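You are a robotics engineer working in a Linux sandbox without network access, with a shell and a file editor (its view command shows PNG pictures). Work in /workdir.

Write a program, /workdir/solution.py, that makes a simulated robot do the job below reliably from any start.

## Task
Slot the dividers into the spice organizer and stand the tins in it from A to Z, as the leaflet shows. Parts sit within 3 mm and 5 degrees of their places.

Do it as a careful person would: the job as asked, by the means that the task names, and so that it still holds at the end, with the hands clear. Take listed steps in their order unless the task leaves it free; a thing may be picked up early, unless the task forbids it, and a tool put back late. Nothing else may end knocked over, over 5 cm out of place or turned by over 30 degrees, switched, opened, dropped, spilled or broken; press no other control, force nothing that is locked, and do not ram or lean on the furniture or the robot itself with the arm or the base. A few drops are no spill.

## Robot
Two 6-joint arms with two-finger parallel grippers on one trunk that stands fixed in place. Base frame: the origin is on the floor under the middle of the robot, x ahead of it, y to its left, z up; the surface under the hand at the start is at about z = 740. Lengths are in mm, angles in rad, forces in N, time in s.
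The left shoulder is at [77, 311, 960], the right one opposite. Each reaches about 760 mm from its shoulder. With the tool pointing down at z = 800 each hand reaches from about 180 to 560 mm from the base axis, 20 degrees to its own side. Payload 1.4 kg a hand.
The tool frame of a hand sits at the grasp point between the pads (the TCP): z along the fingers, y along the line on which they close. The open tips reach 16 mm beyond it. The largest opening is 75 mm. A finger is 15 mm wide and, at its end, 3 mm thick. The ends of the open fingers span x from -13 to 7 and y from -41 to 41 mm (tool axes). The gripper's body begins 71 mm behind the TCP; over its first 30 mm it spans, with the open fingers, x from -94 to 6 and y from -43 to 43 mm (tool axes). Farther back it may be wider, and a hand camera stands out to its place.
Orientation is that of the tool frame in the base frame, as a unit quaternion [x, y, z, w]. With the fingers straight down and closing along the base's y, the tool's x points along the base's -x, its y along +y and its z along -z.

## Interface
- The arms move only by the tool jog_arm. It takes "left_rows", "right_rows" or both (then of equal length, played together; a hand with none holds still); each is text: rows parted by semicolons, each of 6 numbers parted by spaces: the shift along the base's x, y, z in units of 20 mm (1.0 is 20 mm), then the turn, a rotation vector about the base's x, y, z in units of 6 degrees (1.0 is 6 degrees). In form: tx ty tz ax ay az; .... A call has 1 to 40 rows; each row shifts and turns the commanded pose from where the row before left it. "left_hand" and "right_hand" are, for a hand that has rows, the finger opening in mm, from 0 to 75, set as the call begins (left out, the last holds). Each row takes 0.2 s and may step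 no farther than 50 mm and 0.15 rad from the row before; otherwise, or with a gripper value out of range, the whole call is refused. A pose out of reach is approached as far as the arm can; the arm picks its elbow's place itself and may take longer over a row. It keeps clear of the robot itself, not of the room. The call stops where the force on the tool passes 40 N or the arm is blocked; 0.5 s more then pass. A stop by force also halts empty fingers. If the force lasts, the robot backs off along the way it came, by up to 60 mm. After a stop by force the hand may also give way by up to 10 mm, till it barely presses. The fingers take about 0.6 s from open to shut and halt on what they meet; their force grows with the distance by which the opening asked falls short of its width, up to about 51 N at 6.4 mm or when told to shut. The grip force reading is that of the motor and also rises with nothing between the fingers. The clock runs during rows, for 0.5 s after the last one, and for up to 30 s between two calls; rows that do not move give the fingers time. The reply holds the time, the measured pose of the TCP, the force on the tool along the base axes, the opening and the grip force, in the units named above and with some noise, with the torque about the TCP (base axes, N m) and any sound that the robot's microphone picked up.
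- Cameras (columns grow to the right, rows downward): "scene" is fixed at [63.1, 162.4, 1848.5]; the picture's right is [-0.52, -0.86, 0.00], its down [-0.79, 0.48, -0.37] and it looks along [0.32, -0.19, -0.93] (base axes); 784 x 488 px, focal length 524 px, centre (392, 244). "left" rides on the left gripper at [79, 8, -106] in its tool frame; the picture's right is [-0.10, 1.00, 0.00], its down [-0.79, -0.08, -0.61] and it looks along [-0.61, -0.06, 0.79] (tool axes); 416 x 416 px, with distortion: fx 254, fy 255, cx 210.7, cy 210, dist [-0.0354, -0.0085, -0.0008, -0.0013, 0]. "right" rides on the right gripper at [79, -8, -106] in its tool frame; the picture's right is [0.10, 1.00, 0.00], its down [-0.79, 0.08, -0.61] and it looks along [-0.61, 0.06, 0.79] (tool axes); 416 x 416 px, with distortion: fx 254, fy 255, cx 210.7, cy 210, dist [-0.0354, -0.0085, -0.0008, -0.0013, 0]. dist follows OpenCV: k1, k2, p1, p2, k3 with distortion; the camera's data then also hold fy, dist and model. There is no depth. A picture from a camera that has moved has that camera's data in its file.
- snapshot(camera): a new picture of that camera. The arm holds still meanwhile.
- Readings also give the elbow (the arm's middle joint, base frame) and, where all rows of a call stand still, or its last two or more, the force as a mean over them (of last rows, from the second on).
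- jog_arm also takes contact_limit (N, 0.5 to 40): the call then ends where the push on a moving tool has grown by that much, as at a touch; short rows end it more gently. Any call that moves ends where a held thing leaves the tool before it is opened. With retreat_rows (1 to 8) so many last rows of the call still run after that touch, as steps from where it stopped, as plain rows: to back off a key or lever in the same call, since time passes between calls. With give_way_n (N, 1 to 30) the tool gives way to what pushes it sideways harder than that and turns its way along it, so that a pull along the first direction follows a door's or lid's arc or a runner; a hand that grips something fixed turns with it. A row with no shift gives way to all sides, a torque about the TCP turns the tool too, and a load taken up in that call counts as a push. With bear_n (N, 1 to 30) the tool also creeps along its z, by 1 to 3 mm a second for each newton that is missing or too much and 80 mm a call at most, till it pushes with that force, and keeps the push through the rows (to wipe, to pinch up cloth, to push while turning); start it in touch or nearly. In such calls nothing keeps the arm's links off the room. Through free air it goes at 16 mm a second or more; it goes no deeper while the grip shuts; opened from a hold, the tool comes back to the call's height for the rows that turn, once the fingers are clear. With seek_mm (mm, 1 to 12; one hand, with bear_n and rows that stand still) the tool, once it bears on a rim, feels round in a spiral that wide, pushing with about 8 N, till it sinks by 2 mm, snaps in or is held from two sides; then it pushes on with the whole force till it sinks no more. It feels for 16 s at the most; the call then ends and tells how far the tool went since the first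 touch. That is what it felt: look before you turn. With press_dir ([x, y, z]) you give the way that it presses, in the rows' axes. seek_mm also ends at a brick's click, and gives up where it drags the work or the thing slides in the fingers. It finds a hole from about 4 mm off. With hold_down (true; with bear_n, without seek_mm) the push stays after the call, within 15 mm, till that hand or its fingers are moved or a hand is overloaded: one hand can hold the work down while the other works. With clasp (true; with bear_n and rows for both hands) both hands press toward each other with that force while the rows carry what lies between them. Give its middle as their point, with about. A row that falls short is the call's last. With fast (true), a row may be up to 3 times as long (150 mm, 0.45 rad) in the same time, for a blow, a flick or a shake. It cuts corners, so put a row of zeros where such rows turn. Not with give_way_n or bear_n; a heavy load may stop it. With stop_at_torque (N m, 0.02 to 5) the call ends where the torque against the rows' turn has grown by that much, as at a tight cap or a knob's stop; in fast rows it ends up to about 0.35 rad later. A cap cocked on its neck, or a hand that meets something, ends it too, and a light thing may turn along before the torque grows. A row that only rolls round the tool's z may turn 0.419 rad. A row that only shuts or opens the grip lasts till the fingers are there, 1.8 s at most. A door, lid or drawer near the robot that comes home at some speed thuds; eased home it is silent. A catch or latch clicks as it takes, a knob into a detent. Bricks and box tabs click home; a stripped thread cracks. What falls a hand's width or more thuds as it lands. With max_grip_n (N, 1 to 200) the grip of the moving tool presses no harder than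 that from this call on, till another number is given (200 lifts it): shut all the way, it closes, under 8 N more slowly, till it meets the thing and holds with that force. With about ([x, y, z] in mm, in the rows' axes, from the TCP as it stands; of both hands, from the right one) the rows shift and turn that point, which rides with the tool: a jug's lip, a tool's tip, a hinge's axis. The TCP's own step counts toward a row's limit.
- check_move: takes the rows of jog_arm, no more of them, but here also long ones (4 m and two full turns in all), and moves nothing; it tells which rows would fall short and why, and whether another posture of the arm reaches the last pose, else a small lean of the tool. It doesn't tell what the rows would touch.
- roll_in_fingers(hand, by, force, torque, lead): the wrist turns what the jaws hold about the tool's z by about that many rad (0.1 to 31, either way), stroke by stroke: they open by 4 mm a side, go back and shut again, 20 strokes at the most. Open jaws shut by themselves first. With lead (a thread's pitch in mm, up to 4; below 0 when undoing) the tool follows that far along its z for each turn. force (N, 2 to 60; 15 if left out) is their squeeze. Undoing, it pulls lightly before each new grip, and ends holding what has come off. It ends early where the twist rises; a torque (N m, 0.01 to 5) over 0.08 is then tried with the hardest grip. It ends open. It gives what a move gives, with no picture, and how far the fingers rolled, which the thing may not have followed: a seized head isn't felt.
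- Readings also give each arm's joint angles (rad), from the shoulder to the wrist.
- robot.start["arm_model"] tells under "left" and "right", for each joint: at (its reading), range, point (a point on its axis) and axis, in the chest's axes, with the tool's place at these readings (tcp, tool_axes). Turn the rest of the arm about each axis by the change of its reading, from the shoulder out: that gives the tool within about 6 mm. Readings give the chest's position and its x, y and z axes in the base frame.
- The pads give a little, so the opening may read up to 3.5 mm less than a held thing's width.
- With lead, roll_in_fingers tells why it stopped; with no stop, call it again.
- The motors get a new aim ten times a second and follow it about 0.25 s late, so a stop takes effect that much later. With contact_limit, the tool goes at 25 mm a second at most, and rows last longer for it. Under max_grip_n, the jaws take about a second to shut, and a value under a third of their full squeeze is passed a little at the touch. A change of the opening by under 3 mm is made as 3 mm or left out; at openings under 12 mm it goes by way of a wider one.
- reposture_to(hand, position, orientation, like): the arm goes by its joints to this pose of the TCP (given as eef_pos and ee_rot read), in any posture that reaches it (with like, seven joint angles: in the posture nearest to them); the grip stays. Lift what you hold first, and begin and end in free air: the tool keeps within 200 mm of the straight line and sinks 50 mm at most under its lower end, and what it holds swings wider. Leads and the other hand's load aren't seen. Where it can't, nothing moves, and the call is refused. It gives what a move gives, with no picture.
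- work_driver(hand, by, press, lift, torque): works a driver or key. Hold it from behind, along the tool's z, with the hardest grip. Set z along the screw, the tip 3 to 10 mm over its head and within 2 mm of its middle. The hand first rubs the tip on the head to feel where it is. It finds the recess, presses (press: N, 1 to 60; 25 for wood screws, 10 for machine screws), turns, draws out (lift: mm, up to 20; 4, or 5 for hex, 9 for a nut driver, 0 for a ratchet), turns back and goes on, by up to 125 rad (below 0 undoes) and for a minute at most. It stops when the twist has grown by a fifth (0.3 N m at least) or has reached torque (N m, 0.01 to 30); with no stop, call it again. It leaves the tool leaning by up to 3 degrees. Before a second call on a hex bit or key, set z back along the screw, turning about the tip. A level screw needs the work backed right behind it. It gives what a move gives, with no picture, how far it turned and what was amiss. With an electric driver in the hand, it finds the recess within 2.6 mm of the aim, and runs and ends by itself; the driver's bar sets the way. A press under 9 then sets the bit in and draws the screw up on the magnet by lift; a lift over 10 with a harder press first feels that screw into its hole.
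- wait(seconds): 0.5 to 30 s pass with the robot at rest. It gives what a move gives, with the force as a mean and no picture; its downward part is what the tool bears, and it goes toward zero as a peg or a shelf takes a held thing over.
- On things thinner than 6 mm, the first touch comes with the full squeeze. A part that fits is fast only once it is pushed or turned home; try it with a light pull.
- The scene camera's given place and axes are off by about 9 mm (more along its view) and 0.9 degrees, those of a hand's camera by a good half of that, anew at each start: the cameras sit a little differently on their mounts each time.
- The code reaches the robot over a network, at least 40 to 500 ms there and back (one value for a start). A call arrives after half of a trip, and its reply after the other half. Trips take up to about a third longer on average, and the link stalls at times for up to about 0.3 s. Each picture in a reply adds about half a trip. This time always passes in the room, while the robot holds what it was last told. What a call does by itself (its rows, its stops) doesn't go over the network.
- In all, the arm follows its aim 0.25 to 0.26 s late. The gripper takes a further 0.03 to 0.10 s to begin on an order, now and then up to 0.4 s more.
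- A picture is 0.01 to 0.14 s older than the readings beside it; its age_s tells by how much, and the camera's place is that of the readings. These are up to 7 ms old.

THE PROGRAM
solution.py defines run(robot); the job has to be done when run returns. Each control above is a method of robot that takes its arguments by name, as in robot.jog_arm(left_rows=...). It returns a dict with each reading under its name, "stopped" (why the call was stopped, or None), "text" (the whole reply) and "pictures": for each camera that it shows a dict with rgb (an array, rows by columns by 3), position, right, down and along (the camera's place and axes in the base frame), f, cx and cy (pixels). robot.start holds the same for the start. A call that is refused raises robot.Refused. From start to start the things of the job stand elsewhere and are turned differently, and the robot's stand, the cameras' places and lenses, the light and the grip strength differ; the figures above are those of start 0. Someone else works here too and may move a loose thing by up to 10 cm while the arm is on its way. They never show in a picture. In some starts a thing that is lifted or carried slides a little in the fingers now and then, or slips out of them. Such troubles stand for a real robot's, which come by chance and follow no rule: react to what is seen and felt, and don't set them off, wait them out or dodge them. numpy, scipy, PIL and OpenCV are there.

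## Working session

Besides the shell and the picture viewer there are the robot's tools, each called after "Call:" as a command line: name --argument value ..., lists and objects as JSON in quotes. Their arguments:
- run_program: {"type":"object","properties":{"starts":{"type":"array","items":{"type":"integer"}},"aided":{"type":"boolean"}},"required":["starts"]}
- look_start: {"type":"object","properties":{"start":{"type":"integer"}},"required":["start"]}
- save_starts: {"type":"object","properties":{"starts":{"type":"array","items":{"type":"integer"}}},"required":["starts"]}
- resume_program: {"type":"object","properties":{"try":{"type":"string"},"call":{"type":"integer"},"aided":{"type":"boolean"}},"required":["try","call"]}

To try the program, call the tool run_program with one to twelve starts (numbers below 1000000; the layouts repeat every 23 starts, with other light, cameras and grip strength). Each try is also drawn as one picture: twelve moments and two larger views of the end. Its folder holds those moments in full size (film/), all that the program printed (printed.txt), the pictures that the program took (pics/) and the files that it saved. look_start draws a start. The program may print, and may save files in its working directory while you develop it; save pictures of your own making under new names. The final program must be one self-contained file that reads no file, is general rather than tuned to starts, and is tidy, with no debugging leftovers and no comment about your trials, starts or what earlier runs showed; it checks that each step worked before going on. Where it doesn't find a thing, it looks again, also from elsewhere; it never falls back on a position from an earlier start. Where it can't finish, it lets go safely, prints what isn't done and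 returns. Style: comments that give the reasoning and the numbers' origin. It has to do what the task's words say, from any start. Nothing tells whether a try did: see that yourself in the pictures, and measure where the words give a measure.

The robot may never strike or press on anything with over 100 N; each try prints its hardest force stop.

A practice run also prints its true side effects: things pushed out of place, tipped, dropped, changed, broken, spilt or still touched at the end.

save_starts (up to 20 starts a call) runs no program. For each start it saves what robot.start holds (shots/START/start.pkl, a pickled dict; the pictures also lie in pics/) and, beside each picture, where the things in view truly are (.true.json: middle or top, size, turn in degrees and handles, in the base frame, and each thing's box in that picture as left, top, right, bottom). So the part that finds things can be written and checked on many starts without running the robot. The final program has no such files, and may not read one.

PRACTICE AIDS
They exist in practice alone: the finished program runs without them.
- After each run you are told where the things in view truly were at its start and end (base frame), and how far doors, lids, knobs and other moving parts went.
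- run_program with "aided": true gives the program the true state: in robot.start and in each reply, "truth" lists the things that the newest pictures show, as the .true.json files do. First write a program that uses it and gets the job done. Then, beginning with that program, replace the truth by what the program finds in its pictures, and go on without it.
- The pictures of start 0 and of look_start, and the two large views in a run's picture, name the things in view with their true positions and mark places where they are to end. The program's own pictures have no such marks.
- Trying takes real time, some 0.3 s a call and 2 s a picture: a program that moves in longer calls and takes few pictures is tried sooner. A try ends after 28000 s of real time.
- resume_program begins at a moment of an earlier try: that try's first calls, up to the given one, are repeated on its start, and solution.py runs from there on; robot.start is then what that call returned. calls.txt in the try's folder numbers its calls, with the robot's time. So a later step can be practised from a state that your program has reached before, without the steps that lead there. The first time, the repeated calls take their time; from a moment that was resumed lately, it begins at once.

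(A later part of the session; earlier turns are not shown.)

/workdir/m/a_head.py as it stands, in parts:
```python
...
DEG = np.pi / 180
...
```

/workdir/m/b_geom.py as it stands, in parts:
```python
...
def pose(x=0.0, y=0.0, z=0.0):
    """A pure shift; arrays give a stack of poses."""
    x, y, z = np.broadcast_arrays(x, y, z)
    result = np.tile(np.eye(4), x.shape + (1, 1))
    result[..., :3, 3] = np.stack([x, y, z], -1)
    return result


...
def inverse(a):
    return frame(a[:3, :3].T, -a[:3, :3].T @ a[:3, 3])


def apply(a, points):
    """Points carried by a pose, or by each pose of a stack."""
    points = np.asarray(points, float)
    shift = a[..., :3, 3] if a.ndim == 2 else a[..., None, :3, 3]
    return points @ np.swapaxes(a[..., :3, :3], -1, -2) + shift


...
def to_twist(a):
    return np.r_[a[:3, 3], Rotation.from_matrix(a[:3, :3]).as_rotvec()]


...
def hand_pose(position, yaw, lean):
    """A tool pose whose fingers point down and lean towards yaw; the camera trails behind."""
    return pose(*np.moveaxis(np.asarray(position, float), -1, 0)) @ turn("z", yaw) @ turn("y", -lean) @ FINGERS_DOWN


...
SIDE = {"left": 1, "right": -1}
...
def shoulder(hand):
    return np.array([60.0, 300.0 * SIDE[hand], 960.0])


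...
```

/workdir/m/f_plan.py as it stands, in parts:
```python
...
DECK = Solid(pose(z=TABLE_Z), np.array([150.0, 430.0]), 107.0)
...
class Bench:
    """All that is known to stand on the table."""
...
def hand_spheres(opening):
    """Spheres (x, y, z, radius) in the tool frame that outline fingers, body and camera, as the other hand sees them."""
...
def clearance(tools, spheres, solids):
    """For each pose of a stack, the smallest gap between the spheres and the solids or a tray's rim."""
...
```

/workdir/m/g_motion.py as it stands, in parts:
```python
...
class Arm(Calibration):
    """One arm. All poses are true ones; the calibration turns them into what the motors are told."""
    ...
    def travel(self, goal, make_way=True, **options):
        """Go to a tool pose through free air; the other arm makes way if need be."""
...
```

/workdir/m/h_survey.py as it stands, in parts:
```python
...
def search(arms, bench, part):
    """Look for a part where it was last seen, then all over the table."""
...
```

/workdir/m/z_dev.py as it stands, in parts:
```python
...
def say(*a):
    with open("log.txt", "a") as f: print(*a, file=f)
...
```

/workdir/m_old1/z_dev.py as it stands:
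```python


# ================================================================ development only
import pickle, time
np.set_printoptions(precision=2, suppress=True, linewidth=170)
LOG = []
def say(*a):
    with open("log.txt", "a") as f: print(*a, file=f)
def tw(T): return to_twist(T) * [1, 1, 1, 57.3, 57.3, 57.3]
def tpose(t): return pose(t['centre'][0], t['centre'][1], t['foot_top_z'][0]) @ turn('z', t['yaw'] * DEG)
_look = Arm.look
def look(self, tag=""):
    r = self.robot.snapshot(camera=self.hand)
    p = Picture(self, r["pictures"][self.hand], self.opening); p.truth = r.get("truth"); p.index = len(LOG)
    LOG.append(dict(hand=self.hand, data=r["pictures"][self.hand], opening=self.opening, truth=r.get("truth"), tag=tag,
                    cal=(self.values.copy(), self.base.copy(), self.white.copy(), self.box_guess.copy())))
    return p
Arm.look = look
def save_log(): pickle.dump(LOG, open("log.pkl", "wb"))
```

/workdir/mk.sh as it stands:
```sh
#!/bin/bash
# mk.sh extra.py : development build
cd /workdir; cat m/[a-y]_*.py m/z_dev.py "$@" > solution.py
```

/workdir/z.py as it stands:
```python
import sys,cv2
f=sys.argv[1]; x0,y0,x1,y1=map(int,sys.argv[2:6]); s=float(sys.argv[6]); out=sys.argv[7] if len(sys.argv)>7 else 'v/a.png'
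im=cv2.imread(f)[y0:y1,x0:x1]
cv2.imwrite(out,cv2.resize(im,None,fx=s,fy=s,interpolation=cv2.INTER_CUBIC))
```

```bash
cd /workdir && cat m/f_plan.py m/d_calib.py
```

```text
# ---------------------------------------------------------------- what stands where, and room for the hand

@dataclass(eq=False)
class Part:
    name: str
    shape: object
    pose: np.ndarray = None      # where it was last seen or put
    lost: bool = True            # whether it has to be looked for
    home: np.ndarray = None      # its place in the organizer's frame, once it sits there
    done: bool = False           # whether it was seen to sit there as it should
    inspected: bool = False      # whether its place there was last measured from several sides


@dataclass
class Solid:
    """An upright block with rounded corners; the pose is that of the middle of its foot."""
    pose: np.ndarray
    half: np.ndarray
    height: float
    rounding: float = 0.0

    def distance(self, points):
        local = apply(inverse(self.pose), points)
        x, y = np.moveaxis(np.abs(local[..., :2]) - self.half + self.rounding, -1, 0)
        aside = np.hypot(np.maximum(x, 0), np.maximum(y, 0)) + np.minimum(np.maximum(x, y), 0) - self.rounding
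        above = local[..., 2] - self.height
        return np.hypot(np.maximum(aside, 0), np.maximum(above, 0)) + np.minimum(np.maximum(aside, above), 0)


# The deck on which the arms stand, as far as check_move keeps a hand away from it.
DECK = Solid(pose(z=TABLE_Z), np.array([150.0, 430.0]), 107.0)


@dataclass
class Bench:
    """All that is known to stand on the table."""
    box: np.ndarray = None
    leaflet: np.ndarray = None
    parts: list = field(default_factory=list)
    bare: tuple = None           # what plain_table found

    def move_box(self, place):
        self.box = pose(*place[:2, 3], TABLE_Z) @ turn("z", heading_of(place))
        for part in self.parts:
            if part.home is not None:
                part.pose = self.box @ part.home

    def solids(self, but=()):
        solids = [Solid(part.pose, part.shape.half, part.shape.height, part.shape.rounding)
                  for part in self.parts if part not in but and part.pose is not None]
        if self.box is not None:
            wall = (BOX_WALL + GROOVE_DEPTH) / 2
            for axis, side in product(np.eye(2), (1, -1)):
                solids.append(Solid(self.box @ pose(*side * axis * (BOX_HALF - wall)), np.where(axis, wall, BOX_HALF), BOX_RIM))
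        if self.leaflet is not None:         # with its stand behind it, and 8 mm to spare all round
            solids.append(Solid(self.leaflet @ LeafletShape.LEAN @ pose(30), np.array([38, LeafletShape.HALF + 8]),
                                LeafletShape.HEIGHT + 8))
        return solids + [DECK]


def hand_spheres(opening):
    """Spheres (x, y, z, radius) in the tool frame that outline fingers, body and camera, as the other hand sees them."""
    spheres = [(85, 8, -116, 14), (85, -8, -116, 14), (50, 0, -116, 12), (-44, 0, -140, 40), (-44, 0, -220, 45)]
    spheres += [(x, y, -85, 16) for x in (-80, -44, -8) for y in (-35, 0, 35)]
    for z in np.arange(16, -57, -6):
        front = np.interp(-z, -FINGER_INNER[:, 2], FINGER_INNER[:, 0]) - max(0, -40 - z)
        thickness = np.interp(-z, -FINGER_OUTER[:3, 2], FINGER_OUTER[:3, 1])
        spheres += [(x, side * (opening / 2 + out), z, 0)
                    for x in np.linspace(front, 5.5, 4) for out in (0, thickness) for side in (1, -1)]
    return np.array(spheres, float)


def clearance(tools, spheres, solids):
    """For each pose of a stack, the smallest gap between the spheres and the solids or a tray's rim."""
    centres = apply(tools, spheres[:, :3])
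    gaps = centres[..., 2] - TABLE_Z - TRAY_FLOOR
    low, high = centres.reshape(-1, 3).min(0) - 80, centres.reshape(-1, 3).max(0) + 80
    for solid in solids:
        if np.linalg.norm(solid.pose[:2, 3] - np.clip(solid.pose[:3, 3], low, high)[:2]) < np.linalg.norm(solid.half):
            gaps = np.minimum(gaps, solid.distance(centres))
    return (gaps - spheres[:, 3]).min(-1)


LINK_RADIUS = 50.0
WRIST_MOTOR = 45.0               # the links go on by this much beyond the wrist
ARM_MARGIN = 15.0                # the robot keeps its arms apart by their readings, which are some way off


def links_of(hand, tool):
    """An endlessly tall block round the arm's links: they lie in the upright plane through shoulder and wrist."""
    span = (tool @ inverse(WRIST_TO_TOOL))[:2, 3] - shoulder(hand)[:2]
    length, radius = np.linalg.norm(span) + WRIST_MOTOR, LINK_RADIUS + ARM_MARGIN
    middle = pose(*shoulder(hand)[:2], TABLE_Z) @ turn("z", np.arctan2(span[1], span[0])) @ pose(length / 2)
    return Solid(middle, np.array([length / 2 + radius, radius]), np.inf, radius)


def arm_clearance(hand, tools, spheres, solids):
    """The same as clearance, and also between the arm's links and whatever is endlessly tall."""
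    wrists = (tools @ inverse(WRIST_TO_TOOL))[..., None, :3, 3]
    inward = (shoulder(hand) - wrists) / np.linalg.norm(shoulder(hand) - wrists, axis=-1, keepdims=True)
    links = wrists + np.arange(-WRIST_MOTOR, 250, 40)[:, None] * inward
    gaps = [solid.distance(links).min(-1) - LINK_RADIUS for solid in solids if solid.height == np.inf]
    return np.min([clearance(tools, spheres, solids), *gaps], 0)


def posture_cost(arm, tools):
    """Low where the joints are far from their limits and the wrist is straight; endless out of reach."""
    joints = arm.joints_for(tools)
    room = joint_room(joints)
    cost = 3 * np.exp(-np.maximum(room, 0) / 0.12) + 0.3 * joints[..., 4] ** 2 + 0.15 * joints[..., 5] ** 2
    return np.where(room > 0.04, cost, np.inf)


def grip_costs(arm, place, yaws, grips, opening, solids, moves=()):
    """For each grip on a thing at this place, the cost of the best of the yaws, and the place turned by that yaw.

    The arm has to reach the thing there, at cruising height, and after each of the moves in the thing's frame.
    All things stand on the table and the hand comes from above, so its lowest pose is the tightest.
    """
    places = place @ turn("z", yaws)
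    tools = places[:, None] @ grips
    stops = [tools, pose(z=CRUISE_Z - TABLE_Z) @ tools] + [places[:, None] @ move @ grips for move in moves]
    costs = np.max([posture_cost(arm, stop) for stop in stops], 0)
    fine = np.isfinite(costs)
    if fine.any():
        gaps = clearance(tools[fine], hand_spheres(opening), solids)
        costs[fine] += np.where(gaps > 1, 5 * np.exp(-np.maximum(gaps, 0) / 5), np.inf)
    return costs.min(0), places[costs.argmin(0)]


SIGHT = np.array([-np.sin(20 * DEG), 0, np.cos(20 * DEG)])      # the middle of the view that the gripper leaves free


def viewpoint(arm, point, distance, yaw, lean, solids, margin=20):
    """The free tool pose nearest to the one that shows the point from this distance, yaw and lean."""
    further, turned, leans = np.meshgrid(np.arange(0, 161, 20), np.arange(-90, 91, 10) * DEG, np.arange(0, 61, 7.5) * DEG)
    hands = hand_pose(np.zeros(3), yaw + turned, leans)
    aimed = arm.mount[:3, 3] + (distance + further)[..., None] * SIGHT
    tools = pose(*np.moveaxis(point - (hands[..., :3, :3] @ aimed[..., None])[..., 0], -1, 0)) @ hands
    costs = posture_cost(arm, tools) + (further / 50) ** 2 + (turned / (20 * DEG)) ** 2 + ((leans - lean) / (20 * DEG)) ** 2
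    for best in np.argsort(costs, axis=None)[:np.isfinite(costs).sum()]:
        tool = tools.reshape(-1, 4, 4)[best]
        spheres = hand_spheres(75)
        lowest = (apply(tool, spheres[:, :3])[:, 2] - spheres[:, 3]).min()
        if lowest > CRUISE_Z and arm_clearance(arm.hand, tool, spheres, solids) > margin:
            return tool
    return None


# ---------------------------------------------------------------- calibration of an arm

class Calibration:
    """Where the tool and its camera truly are for given joint readings.

    The unknowns: an offset of each joint, the sag of four joints under load, the camera's seat on
    its mount, the arm's height over the table, and the organizer's place (x, y, heading).
    """
    OFFSETS, SAG, SEAT, HEIGHT, BOX = slice(0, 6), slice(6, 10), slice(10, 16), 16, slice(17, 20)
    PRIOR = np.r_[np.array([1, 1, 1, 3, 3, 3]) * DEG, np.array([0.15, 0.15, 0.6, 0.6]) * DEG,
                  3, 3, 6, np.full(3, 0.5 * DEG), 5, 40, 40, 8 * DEG]
    JOINT_PLAY = 0.08 * DEG      # what the model leaves unexplained from one pose to the next

    def __init__(self, hand):
        self.hand = hand
        self.forget()

    def forget(self):
        self.values, self.covariance = np.zeros(len(self.PRIOR)), np.diag(self.PRIOR ** 2)
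        self.base = np.eye(4)            # lines this arm's world up with the other arm's
        self.white = np.ones(3)
        self.finger_fit, self.box_guess, self.box_fits = None, np.eye(4), {}

    @property
    def mount(self):
        return nominal_mount(self.hand) @ from_twist(self.values[self.SEAT])

    @property
    def root(self):
        return self.base @ pose(z=self.values[self.HEIGHT])

    @property
    def box(self):
        x, y, heading = self.values[self.BOX]
        return self.base @ self.box_guess @ pose(x, y) @ turn("z", heading)

    def joint_errors(self, joints):
        torques = gravity_torques(joint_frames(self.hand, joints))
        return self.values[self.OFFSETS] + np.r_[0, self.values[self.SAG], 0] * torques

    def tool_at(self, joints):
        return self.root @ forward(self.hand, joints + self.joint_errors(joints))

    def joints_for(self, tool):
        """The joint readings at which the tool truly has this pose (or stack of poses)."""
        true = joints_for(self.hand, inverse(self.root) @ tool)
        if true.ndim > 1:        # near enough for a check of reach
            return true - self.values[self.OFFSETS]
        return true - self.joint_errors(true - self.joint_errors(true))

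    def sensitivity(self, joints, thing):
        """How the unknowns, and single joints, shift the camera against a thing, as twists in the thing's frame."""
        frames = joint_frames(self.hand, joints + self.joint_errors(joints))
        seen = inverse(thing) @ self.root
        by_joint = np.transpose([adjoint(seen @ at)[:, 3 + "xyz".index(axis)] for at, axis in zip(frames, JOINT_AXES)])
        by_seat = adjoint(seen @ frames[-1] @ WRIST_TO_TOOL @ self.mount)
        by_box = -np.eye(6)[:, [0, 1, 5]]
        return np.c_[by_joint, (by_joint * gravity_torques(frames))[:, 1:5], by_seat, np.eye(6)[:, 2], by_box], by_joint

    def box_spread(self, joints):
        """How far the organizer may appear from where it is expected, in the form that fit_edges takes."""
        slopes, _ = self.sensitivity(joints, self.box)
        return np.linalg.cholesky(slopes @ self.covariance @ slopes.T + spread_of(1.5, 0.4) ** 2)

    def solve(self):
        """Robust least squares over the fit of the fingers and all fits of the organizer."""
        for _ in range(6):
            terms = []
            if self.finger_fit is not None:
                slopes = np.zeros((6, len(self.values)))
                slopes[:, self.SEAT] = adjoint(self.mount)
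                terms.append((to_twist(self.mount @ self.finger_fit.pose), slopes, self.finger_fit,
                              spread_of(0.3, 0.2) ** 2))
            for picture, fit in self.box_fits.items():
                slopes, by_joint = self.sensitivity(picture.joints, self.box)
                error = to_twist(inverse(self.box) @ self.tool_at(picture.joints) @ self.mount @ fit.pose)
                terms.append((error, slopes, fit, by_joint @ by_joint.T * self.JOINT_PLAY ** 2))
            normal, pull = np.diag(self.PRIOR ** -2.0), -self.values / self.PRIOR ** 2
            for error, slopes, fit, floor in terms:
                noise = np.linalg.inv(fit.information + np.linalg.inv(spread_of(50, 20) ** 2)) + floor
                doubt = error @ np.linalg.solve(noise + slopes @ self.covariance @ slopes.T, error)
                weight = np.linalg.inv(noise) / max(1, doubt / 25)
                normal += slopes.T @ weight @ slopes
                pull -= slopes.T @ weight @ error
            self.covariance = np.linalg.inv(normal)
            self.values = self.values + self.covariance @ pull

    def learn_white(self, pictures):
        """The table is grey and fills most of the work area, so its median colour gives the cast."""
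        x, y = np.meshgrid(np.arange(250, 800, 10), np.arange(-650, 450, 10))
        colours = []
        for picture in pictures:
            pixels = picture.pixels_of(np.stack([x, y, np.full(x.shape, TABLE_Z)], -1))
            colours.append(picture.sample(pixels, picture.raw)[picture.shows(pixels)])
        ratios = colour_ratios(np.vstack(colours))
        cast = np.median(ratios, 0)
        for width in (0.2, 0.12, 0.08):
            cast = np.median(ratios[np.linalg.norm(ratios - cast, axis=1) < width], 0)
        self.white = np.exp([-cast[0], 0, cast[1]])

    def learn_fingers(self, pictures):
        """In the mean of several pictures only the fingers stay sharp; they show the camera's seat."""
        mean = copy(pictures[0])
        mean.rgb, mean.covered = np.mean([p.develop().rgb for p in pictures], 0), np.zeros_like(mean.covered)
        guess = inverse(nominal_mount(self.hand))
        spread = adjoint(inverse(guess)) @ np.diag(self.PRIOR[self.SEAT])
        fit = fit_edges(mean, guess, FingerShape(mean.opening), spread, search=True)
        if fit.share > 0.4:
            self.finger_fit = fit
            self.solve()

    def fit_box(self, picture, search):
        spread = self.box_spread(picture.joints) if search else spread_of(0.4, 0.1)
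        return fit_edges(picture, inverse(picture.develop().camera) @ self.box, EMPTY_BOX, spread, search,
                         reaches=(10, 6, 4, 3, 2, 2) if search else (3, 2))

    def learn_box(self, close, distant):
        """Learn from pictures of the empty organizer. Returns the share of its edges that each close one confirms.

        A single picture may fit a wrong pose well and mislead the others. So each close one gets its turn
        to come first, and each picture is fitted once more against what the others say.
        """
        prior, outcomes = (self.values, self.covariance), []
        for first in range(len(close)):
            (self.values, self.covariance), self.box_fits = prior, {}
            for picture in 2 * (close[first:] + close[:first] + distant):
                if self.box_fits.pop(picture, None):
                    self.solve()
                fit = self.fit_box(picture, search=True)
                if fit.support > 90 and fit.share > 0.33:
                    self.box_fits[picture] = fit
                    self.solve()
            outcomes.append(([self.fit_box(picture, search=False).share for picture in close], self.values, self.covariance))
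            say('  cal', first, np.round(outcomes[-1][0], 2), len(self.box_fits), self.values[:6] / DEG)
            if min(outcomes[-1][0]) > 0.42:
                break
        shares, self.values, self.covariance = max(outcomes, key=lambda outcome: sum(outcome[0]))
        return np.array(shares)
```

```bash
cd /workdir && grep -l check_move x*.py e*.py t*.py z.py; cat $(grep -l check_move x*.py | tail -1); grep -h "robot's body\|robot itself\|other arm" runs/03[2-8]*/moves.txt | cut -c1-60,100-330 | head -30
```

```text
x10.py
x7.py
import re
def probe(robot,arm,goals):
    cm=[arm.reading]+list(goals)
    rows=[np.r_[(b[:3,3]-a[:3,3])/20,to_twist(b@inverse(a))[3:]/(6*DEG)] for a,b in zip(cm,cm[1:])]
    r=robot.check_move(**{arm.hand+'_rows':"; ".join(" ".join(f"{v:.5f}" for v in row) for row in rows)})
    m=re.search(r'row (\d+): ([^;]*); short by ([\d.]+)',r['text'])
    if not m: return None,r['text'][:80]
    k=int(m[1])-1
    if k==0: return None,'first '+m[2]
    d=goals[k][:3,3]-goals[k-1][:3,3];d/=np.linalg.norm(d)
    return pose(*-d*float(m[3]))@goals[k],m[2]
def main(robot):
    bench=Bench();arms={h:Arm(robot,h,bench) for h in SIDE}
    arms['left'].other,arms['right'].other=arms['right'],arms['left']
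    a=arms['right'];l=arms['left'];l.park();R=[]
    for opening in (20,75):
        a.travel(hand_pose([330,-300,950],0,0),opening=opening)
        for x,y,yaw,lean in [(204,-375,-90,0),(215,-375,-90,0),(222,-375,-90,0),(204,-375,-90,20),(190,-375,-90,0),(204,-440,-90,0),(204,-460,-90,0),(204,-480,-90,0),(240,-200,0,0),(260,-200,0,20),(240,-200,0,20),(280,-200,0,35),(300,-200,0,35)]:
            T,why=probe(robot,a,[hand_pose([x,y,z],yaw*DEG,lean*DEG) for z in np.arange(930,740,-5)]);R.append(('deck',opening,T))
            say(opening,x,y,yaw,lean,None if T is None else T[:3,3],why)
        for y,z,yaw,lean in [(-375,769,-90,0),(-375,769,0,0),(-375,800,0,20),(-150,800,45,0),(-150,800,0,0),(-150,800,0,35)]:
            T,why=probe(robot,a,[hand_pose([x,y,z],yaw*DEG,lean*DEG) for x in np.arange(330,90,-8)]);R.append(('deck',opening,T))
            say(opening,y,z,yaw,lean,None if T is None else T[:3,3],why)
    a.travel(hand_pose([330,-400,950],0,0),opening=5)
    for lo,P,ly,ll in [(75,(380,50,930),-60,35),(0,(380,50,930),-60,35),(75,(300,0,900),-20,35)]:
        l.travel(hand_pose(P,ly*DEG,ll*DEG),opening=lo)
        for x,z,yaw,lean in [(400,830,0,10),(450,830,0,10),(450,830,90,10),(450,830,-70,10),(350,830,45,10),(450,900,45,10)]:
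            T,why=probe(robot,a,[hand_pose([x,y,z],yaw*DEG,lean*DEG) for y in np.arange(-330,60,10)]);R.append(('hand',lo,T,l.reading))
            if T is not None:
                A=hand_spheres(5);B=hand_spheres(lo);D=np.linalg.norm(apply(T,A[:,:3])[:,None]-apply(l.reading,B[:,:3]),axis=-1)-A[:,3:]-B[:,3]
                say(lo,P,x,z,yaw,T[:3,3],why,'gap',D.min().round(),A[D.min(1).argmin()],B[D.min(0).argmin()])
            else: say(lo,P,x,z,yaw,why)
    pickle.dump(R,open('probe.pkl','wb'))
#64 173 l travel 33  lag [ 0.4 12.   0.9] 3.4 F [-5.   2.  -of reach, approached as far as the arm can: row 31 (row 31: the arm would meet the other arm; short by 5.0 mm and 0.017 rad)
#66 175 r rise 3  lag [  0.4   0.4 -29.1] 0.1 F [ 2.   1.5 -of reach, approached as far as the arm can: row 1 (row 1: the arm would meet the other arm; short by 8.0 mm and 0.0 rad)
#67 176 r travel 6  lag [1.5 0.1 2.7] 0.4 F [ 1.8  1.2 -0.3]each, approached as far as the arm can: row 1 (row 1: the arm would meet the other arm; short by 15.0 mm and 0.0 rad)
#69 178 r rise 3  lag [  0.1   0.1 -29.3] 0.0 F [ 1.1  0.1 -of reach, approached as far as the arm can: row 1 (row 1: the arm would meet the other arm; short by 10.0 mm and 0.0 rad)
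#70 179 r travel 6  lag [1.4 0.1 2.6] 0.4 F [ 1.4  0.1 -0.4]each, approached as far as the arm can: row 1 (row 1: the arm would meet the other arm; short by 15.0 mm and 0.0 rad)
#72 181 r rise 3  lag [  0.2   0.1 -29.3] 0.0 F [0.7 0.6 0.2reach, approached as far as the arm can: row 1 (row 1: the arm would meet the other arm; short by 10.0 mm and 0.0 rad)
#73 182 r travel 6  lag [1.4 0.1 2.6] 0.4 F [0.7 1.7 0.7] w h, approached as far as the arm can: row 1 (row 1: the arm would meet the other arm; short by 15.0 mm and 0.0 rad)
#75 184 r rise 3  lag [  0.2   0.1 -29.3] 0.0 F [0.7 0.9 0.2reach, approached as far as the arm can: row 1 (row 1: the arm would meet the other arm; short by 9.0 mm and 0.0 rad)
#76 184 r travel 6  lag [1.3 0.1 2.6] 0.4 F [ 0.   0.4 -0.1]each, approached as far as the arm can: row 1 (row 1: the arm would meet the other arm; short by 15.0 mm and 0.0 rad)
#78 186 r rise 3  lag [  0.2   0.1 -29.3] 0.0 F [-0.2  0.1  of reach, approached as far as the arm can: row 1 (row 1: the arm would meet the other arm; short by 9.0 mm and 0.0 rad)
#79 187 r travel 6  lag [1.3 0.1 2.6] 0.4 F [ 0.5  1.  -0.8]each, approached as far as the arm can: row 1 (row 1: the arm would meet the other arm; short by 16.0 mm and 0.0 rad)
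#81 189 r rise 3  lag [  0.2   0.1 -29.3] 0.0 F [ 1.1  0.8 -of reach, approached as far as the arm can: row 1 (row 1: the arm would meet the other arm; short by 10.0 mm and 0.0 rad)
#82 190 r travel 6  lag [1.3 0.1 2.6] 0.4 F [ 0.5  0.6 -0.2]each, approached as far as the arm can: row 1 (row 1: the arm would meet the other arm; short by 15.0 mm and 0.0 rad)
#84 192 r rise 3  lag [  0.2   0.1 -29.3] 0.0 F [-0.2  1.1 -of reach, approached as far as the arm can: row 1 (row 1: the arm would meet the other arm; short by 10.0 mm and 0.0 rad)
#85 193 r travel 6  lag [1.3 0.1 2.6] 0.4 F [0.7 0.3 0.8] w h, approached as far as the arm can: row 1 (row 1: the arm would meet the other arm; short by 15.0 mm and 0.0 rad)
#87 195 r rise 3  lag [  0.2   0.1 -29.3] 0.0 F [0.2 0.  0.3reach, approached as far as the arm can: row 1 (row 1: the arm would meet the other arm; short by 9.0 mm and 0.0 rad)
#88 196 r travel 6  lag [1.3 0.1 2.6] 0.4 F [ 0.7  0.8 -1. ]each, approached as far as the arm can: row 1 (row 1: the arm would meet the other arm; short by 14.0 mm and 0.0 rad)
#90 198 r rise 3  lag [  0.2   0.1 -29.3] 0.0 F [ 0.3 -0.4 -of reach, approached as far as the arm can: row 1 (row 1: the arm would meet the other arm; short by 10.0 mm and 0.0 rad)
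#91 198 r travel 6  lag [1.3 0.1 2.6] 0.4 F [0.5 0.2 0.4] w h, approached as far as the arm can: row 1 (row 1: the arm would meet the other arm; short by 15.0 mm and 0.0 rad)
#93 200 r rise 3  lag [  0.2   0.1 -29.3] 0.0 F [-0.5  0.2  of reach, approached as far as the arm can: row 1 (row 1: the arm would meet the other arm; short by 10.0 mm and 0.0 rad)
#94 201 r travel 6  lag [1.3 0.1 2.6] 0.4 F [ 0.  -0.6 -0.9]each, approached as far as the arm can: row 1 (row 1: the arm would meet the other arm; short by 14.0 mm and 0.0 rad)
#96 203 r rise 3  lag [  0.2   0.1 -29.3] 0.0 F [-0.3  0.4 -of reach, approached as far as the arm can: row 1 (row 1: the arm would meet the other arm; short by 10.0 mm and 0.0 rad)
#97 204 r travel 6  lag [1.3 0.1 2.6] 0.4 F [ 0.2  0.7 -0.1]each, approached as far as the arm can: row 1 (row 1: the arm would meet the other arm; short by 15.0 mm and 0.0 rad)
#64 171 l travel 21  lag [ 69.1 105.4   6.9] 26.5 F [-3.4  1out of reach, approached as far as the arm can: row 14 (row 14: the arm would meet the other arm; short by 32.0 mm and 0.122 rad)
#68 177 l travel 8  lag [ 68.3 100.9   7.5] 25.7 F [-0.4  0.ut of reach, approached as far as the arm can: row 2 (row 2: the arm would meet the other arm; short by 3.0 mm and 0.017 rad)
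#72 184 l travel 8  lag [65.6 95.   5.8] 24.1 F [1.1 0.1 1. reach, approached as far as the arm can: row 2 (row 2: the arm would meet the other arm; short by 4.0 mm and 0.017 rad)
#76 191 l travel 7  lag [38.7 45.9  2.5] 12.6 F [-1.1  1.  -of reach, approached as far as the arm can: row 4 (row 4: the arm would meet the other arm; short by 21.0 mm and 0.07 rad)
#78 194 r rise 3  lag [ 0.1  0.4 -9. ] 0.2 F [ 0.6  0.7 -1.1reach, approached as far as the arm can: row 3 (row 3: the arm would meet the other arm; short by 8.0 mm and 0.0 rad)
#81 205 l travel 21  lag [ 74.3 109.    6.5] 27.3 F [ 1.5 -0out of reach, approached as far as the arm can: row 13 (row 13: the arm would meet the other arm; short by 7.0 mm and 0.035 rad)
#84 210 r travel 5  lag [-0.8  1.2 17.5] 0.2 F [ 1.7 -1.  -0f reach, approached as far as the arm can: row 5 (row 5: the arm would meet the other arm; short by 10.0 mm and 0.0 rad)
```

```bash
cd /workdir && cat > x12.py <<'EOF'
import re
def probe(robot,arm,goals):
    cm=[arm.reading]+list(goals)
    rows=[np.r_[(b[:3,3]-a[:3,3])/20,to_twist(b@inverse(a))[3:]/(6*DEG)] for a,b in zip(cm,cm[1:])]
    r=robot.check_move(**{arm.hand+'_rows':"; ".join(" ".join(f"{v:.5f}" for v in row) for row in rows)})
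    m=re.search(r'row (\d+): ([^;]*); short by ([\d.]+)',r['text'])
    if not m: return None,r['text'][:80]
    k=int(m[1])-1
    if k==0: return None,'first '+m[2]
    d=goals[k][:3,3]-goals[k-1][:3,3];d/=np.linalg.norm(d)
    return pose(*-d*float(m[3]))@goals[k],m[2]
def main(robot):
    bench=Bench();arms={h:Arm(robot,h,bench) for h in SIDE}
    arms['left'].other,arms['right'].other=arms['right'],arms['left']
    a=arms['right'];l=arms['left'];R=[]
    a.travel(hand_pose([330,-300,950],0,0),opening=50)
    S=shoulder('right')
    for head,dyaw,lean in [(0,0,0),(0,0,10),(0,0,25),(0,30,10),(0,60,10),(0,90,0),(40,0,10),(-40,0,10)]:
      for z in (800,830,860,890,920,950):
        h=head*DEG
        T,why=probe(robot,a,[hand_pose([S[0]+r*np.cos(h),S[1]+r*np.sin(h),z],h+dyaw*DEG,lean*DEG) for r in np.arange(290,110,-8)]);R.append((head,dyaw,lean,z,T,why))
        if T is None: say(head,dyaw,lean,z,why);continue
        sp=hand_spheres(50);c=apply(T,sp[:,:3]);d=np.linalg.norm(c[:,:2]-S[:2],axis=1)-sp[:,3]
        say(head,dyaw,lean,z,'r',np.linalg.norm(T[:2,3]-S[:2]).round(),'nearest',d.min().round(),c[d.argmin()].round(),'deck',clearance(T,sp,[DECK]).round(),why)
    pickle.dump(R,open('probe.pkl','wb'))
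EOF
./mk.sh x12.py
```

```text
(no output)
```

Call:
run_program --starts '[7]' --aided true

```text
start 7: the program ran to its end; ended at 21 s after 49 calls; force stops 0; side effects: none; picture: runs/039_start7/film.png
truly, at the start (base frame, mm): spice organizer middle [459.0, -194.0, 764.0], turned -91.0 degrees; short divider middle [267.0, -504.0, 764.0], turned -88.0 degrees; short divider middle [303.0, -503.0, 764.0], turned -88.0 degrees; short divider middle [339.0, -502.0, 764.0], turned -88.0 degrees; short divider middle [375.0, -501.0, 764.0], turned -88.0 degrees; short divider middle [411.0, -499.0, 764.0], turned -88.0 degrees; long divider middle [412.0, -607.0, 764.0], turned 2.0 degrees; anise tin middle [346.0, -64.0, 775.0], turned -178.0 degrees; basil tin middle [271.0, -56.0, 775.0], turned 83.0 degrees; chili tin middle [275.0, -358.0, 775.0], turned -121.0 degrees; dill tin middle [428.0, 184.0, 779.0], turned 0.0 degrees; fennel tin middle [475.0, -440.0, 779.0], turned -56.0 degrees; ginger tin middle [449.0, 332.0, 775.0], turned 24.0 degrees; mace tin middle [305.0, -165.0, 775.0], turned 137.0 degrees; nutmeg tin middle [249.0, -293.0, 775.0], turned 87.0 degrees; oregano tin middle [235.0, -132.0, 775.0], turned 25.0 degrees
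truly, at the end (base frame, mm): spice organizer middle [459.0, -194.0, 764.0], turned -91.0 degrees; short divider middle [267.0, -504.0, 764.0], turned -88.0 degrees; short divider middle [303.0, -503.0, 764.0], turned -88.0 degrees; short divider middle [339.0, -502.0, 764.0], turned -88.0 degrees; short divider middle [375.0, -501.0, 764.0], turned -88.0 degrees; short divider middle [411.0, -499.0, 764.0], turned -88.0 degrees; long divider middle [412.0, -607.0, 764.0], turned 2.0 degrees; anise tin middle [346.0, -64.0, 775.0], turned -178.0 degrees; basil tin middle [271.0, -56.0, 775.0], turned 83.0 degrees; chili tin middle [275.0, -358.0, 775.0], turned -121.0 degrees; dill tin middle [428.0, 184.0, 779.0], turned 0.0 degrees; fennel tin middle [475.0, -440.0, 779.0], turned -56.0 degrees; ginger tin middle [449.0, 332.0, 775.0], turned 24.0 degrees; mace tin middle [305.0, -165.0, 775.0], turned 137.0 degrees; nutmeg tin middle [249.0, -293.0, 775.0], turned 87.0 degrees; oregano tin middle [235.0, -132.0, 775.0], turned 25.0 degrees
```

```bash
cd /workdir; cat runs/039*/log.txt
```

```text
0 0 0 800 r 158.0 nearest 59.0 [ 133. -292.  916.] deck 40.0 the arm would meet the robot's body
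0 0 0 830 r 171.0 nearest 72.0 [ 146. -292.  946.] deck 70.0 the arm would meet the robot's body
0 0 0 860 r 168.0 nearest 69.0 [ 143. -292.  976.] deck 72.0 the arm would meet the robot's body
0 0 0 890 r 159.0 nearest 60.0 [ 134. -292. 1006.] deck 69.0 the arm would meet the robot's body
0 0 0 920 r 130.0 nearest 32.0 [ 105. -292. 1036.] deck 67.0 the arm would meet the robot's body
0 0 0 950 every row is in reach
0 0 10 800 r 162.0 nearest 45.0 [ 118. -292.  899.] deck 38.0 the arm would meet the robot's body
0 0 10 830 r 188.0 nearest 71.0 [ 144. -292.  929.] deck 68.0 the arm would meet the robot's body
0 0 10 860 r 189.0 nearest 72.0 [ 145. -292.  959.] deck 94.0 the arm would meet the robot's body
0 0 10 890 r 181.0 nearest 64.0 [ 137. -292.  989.] deck 92.0 the arm would meet the robot's body
0 0 10 920 r 166.0 nearest 49.0 [ 122. -292. 1019.] deck 92.0 the arm would meet the robot's body
0 0 10 950 r 121.0 nearest 5.0 [  77. -292. 1049.] deck 91.0 the arm would meet the robot's body
0 0 25 800 r 230.0 nearest 90.0 [ 164. -292.  869.] deck 12.0 the arm would meet the robot's body
0 0 25 830 r 189.0 nearest 49.0 [ 123. -292.  899.] deck 38.0 the arm would meet the robot's body
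0 0 25 860 r 207.0 nearest 67.0 [ 141. -292.  929.] deck 68.0 the arm would meet the robot's body
0 0 25 890 r 214.0 nearest 74.0 [ 148. -292.  959.] deck 98.0 the arm would meet the robot's body
0 0 25 920 r 203.0 nearest 63.0 [ 137. -292.  989.] deck 128.0 the arm would meet the robot's body
0 0 25 950 r 180.0 nearest 41.0 [ 114. -292. 1019.] deck 126.0 the arm would meet the robot's body
0 30 10 800 r 145.0 nearest 54.0 [ 111. -345.  899.] deck 19.0 the arm would meet the robot's body
0 30 10 830 r 134.0 nearest 46.0 [ 100. -345.  929.] deck 18.0 the arm would meet the robot's body
0 30 10 860 r 130.0 nearest 44.0 [  96. -345.  959.] deck 23.0 the arm would meet the robot's body
0 30 10 890 every row is in reach
0 30 10 920 every row is in reach
0 30 10 950 every row is in reach
0 60 10 800 r 157.0 nearest 108.0 [ 183. -288.  885.] deck 19.0 the arm would meet the robot's body
0 60 10 830 r 145.0 nearest 96.0 [ 171. -288.  915.] deck 18.0 the arm would meet the robot's body
0 60 10 860 r 134.0 nearest 85.0 [ 160. -288.  945.] deck 18.0 the arm would meet the robot's body
0 60 10 890 r 123.0 nearest 74.0 [ 149. -288.  975.] deck 28.0 the arm would meet the robot's body
0 60 10 920 r 118.0 nearest 69.0 [ 144. -288. 1005.] deck 56.0 the arm would meet the robot's body
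0 60 10 950 every row is in reach
0 90 0 800 r 157.0 nearest 106.0 [ 182. -292.  885.] deck 19.0 the arm would meet the robot's body
0 90 0 830 r 144.0 nearest 93.0 [ 169. -292.  915.] deck 18.0 the arm would meet the robot's body
0 90 0 860 r 135.0 nearest 84.0 [ 160. -292.  945.] deck 17.0 the arm would meet the robot's body
0 90 0 890 r 120.0 nearest 69.0 [ 145. -292.  975.] deck 27.0 the arm would meet the robot's body
0 90 0 920 every row is in reach
0 90 0 950 every row is in reach
40 0 10 800 r 196.0 nearest 78.0 [ 125. -235.  899.] deck 19.0 the arm would meet the robot's body
40 0 10 830 r 186.0 nearest 69.0 [ 118. -241.  929.] deck 22.0 the arm would meet the robot's body
40 0 10 860 r 189.0 nearest 72.0 [ 120. -239.  959.] deck 33.0 the arm would meet the robot's body
40 0 10 890 r 181.0 nearest 64.0 [ 114. -244.  989.] deck 39.0 the arm would meet the robot's body
40 0 10 920 r 164.0 nearest 47.0 [ 101. -255. 1019.] deck 59.0 the arm would meet the robot's body
40 0 10 950 r 119.0 nearest 3.0 [  66. -284. 1049.] deck 86.0 the arm would meet the robot's body
-40 0 10 800 r 180.0 nearest 63.0 [ 123. -343.  899.] deck 15.0 the arm would meet the robot's body
-40 0 10 830 r 186.0 nearest 69.0 [ 128. -347.  929.] deck 25.0 the arm would meet the robot's body
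-40 0 10 860 r 190.0 nearest 73.0 [ 131. -349.  959.] deck 36.0 the arm would meet the robot's body
-40 0 10 890 r 180.0 nearest 63.0 [ 123. -343.  989.] deck 39.0 the arm would meet the robot's body
-40 0 10 920 r 163.0 nearest 46.0 [ 110. -332. 1019.] deck 58.0 the arm would meet the robot's body
-40 0 10 950 r 118.0 nearest 2.0 [  66. -315. 1049.] deck 86.0 the arm would meet the robot's body
```

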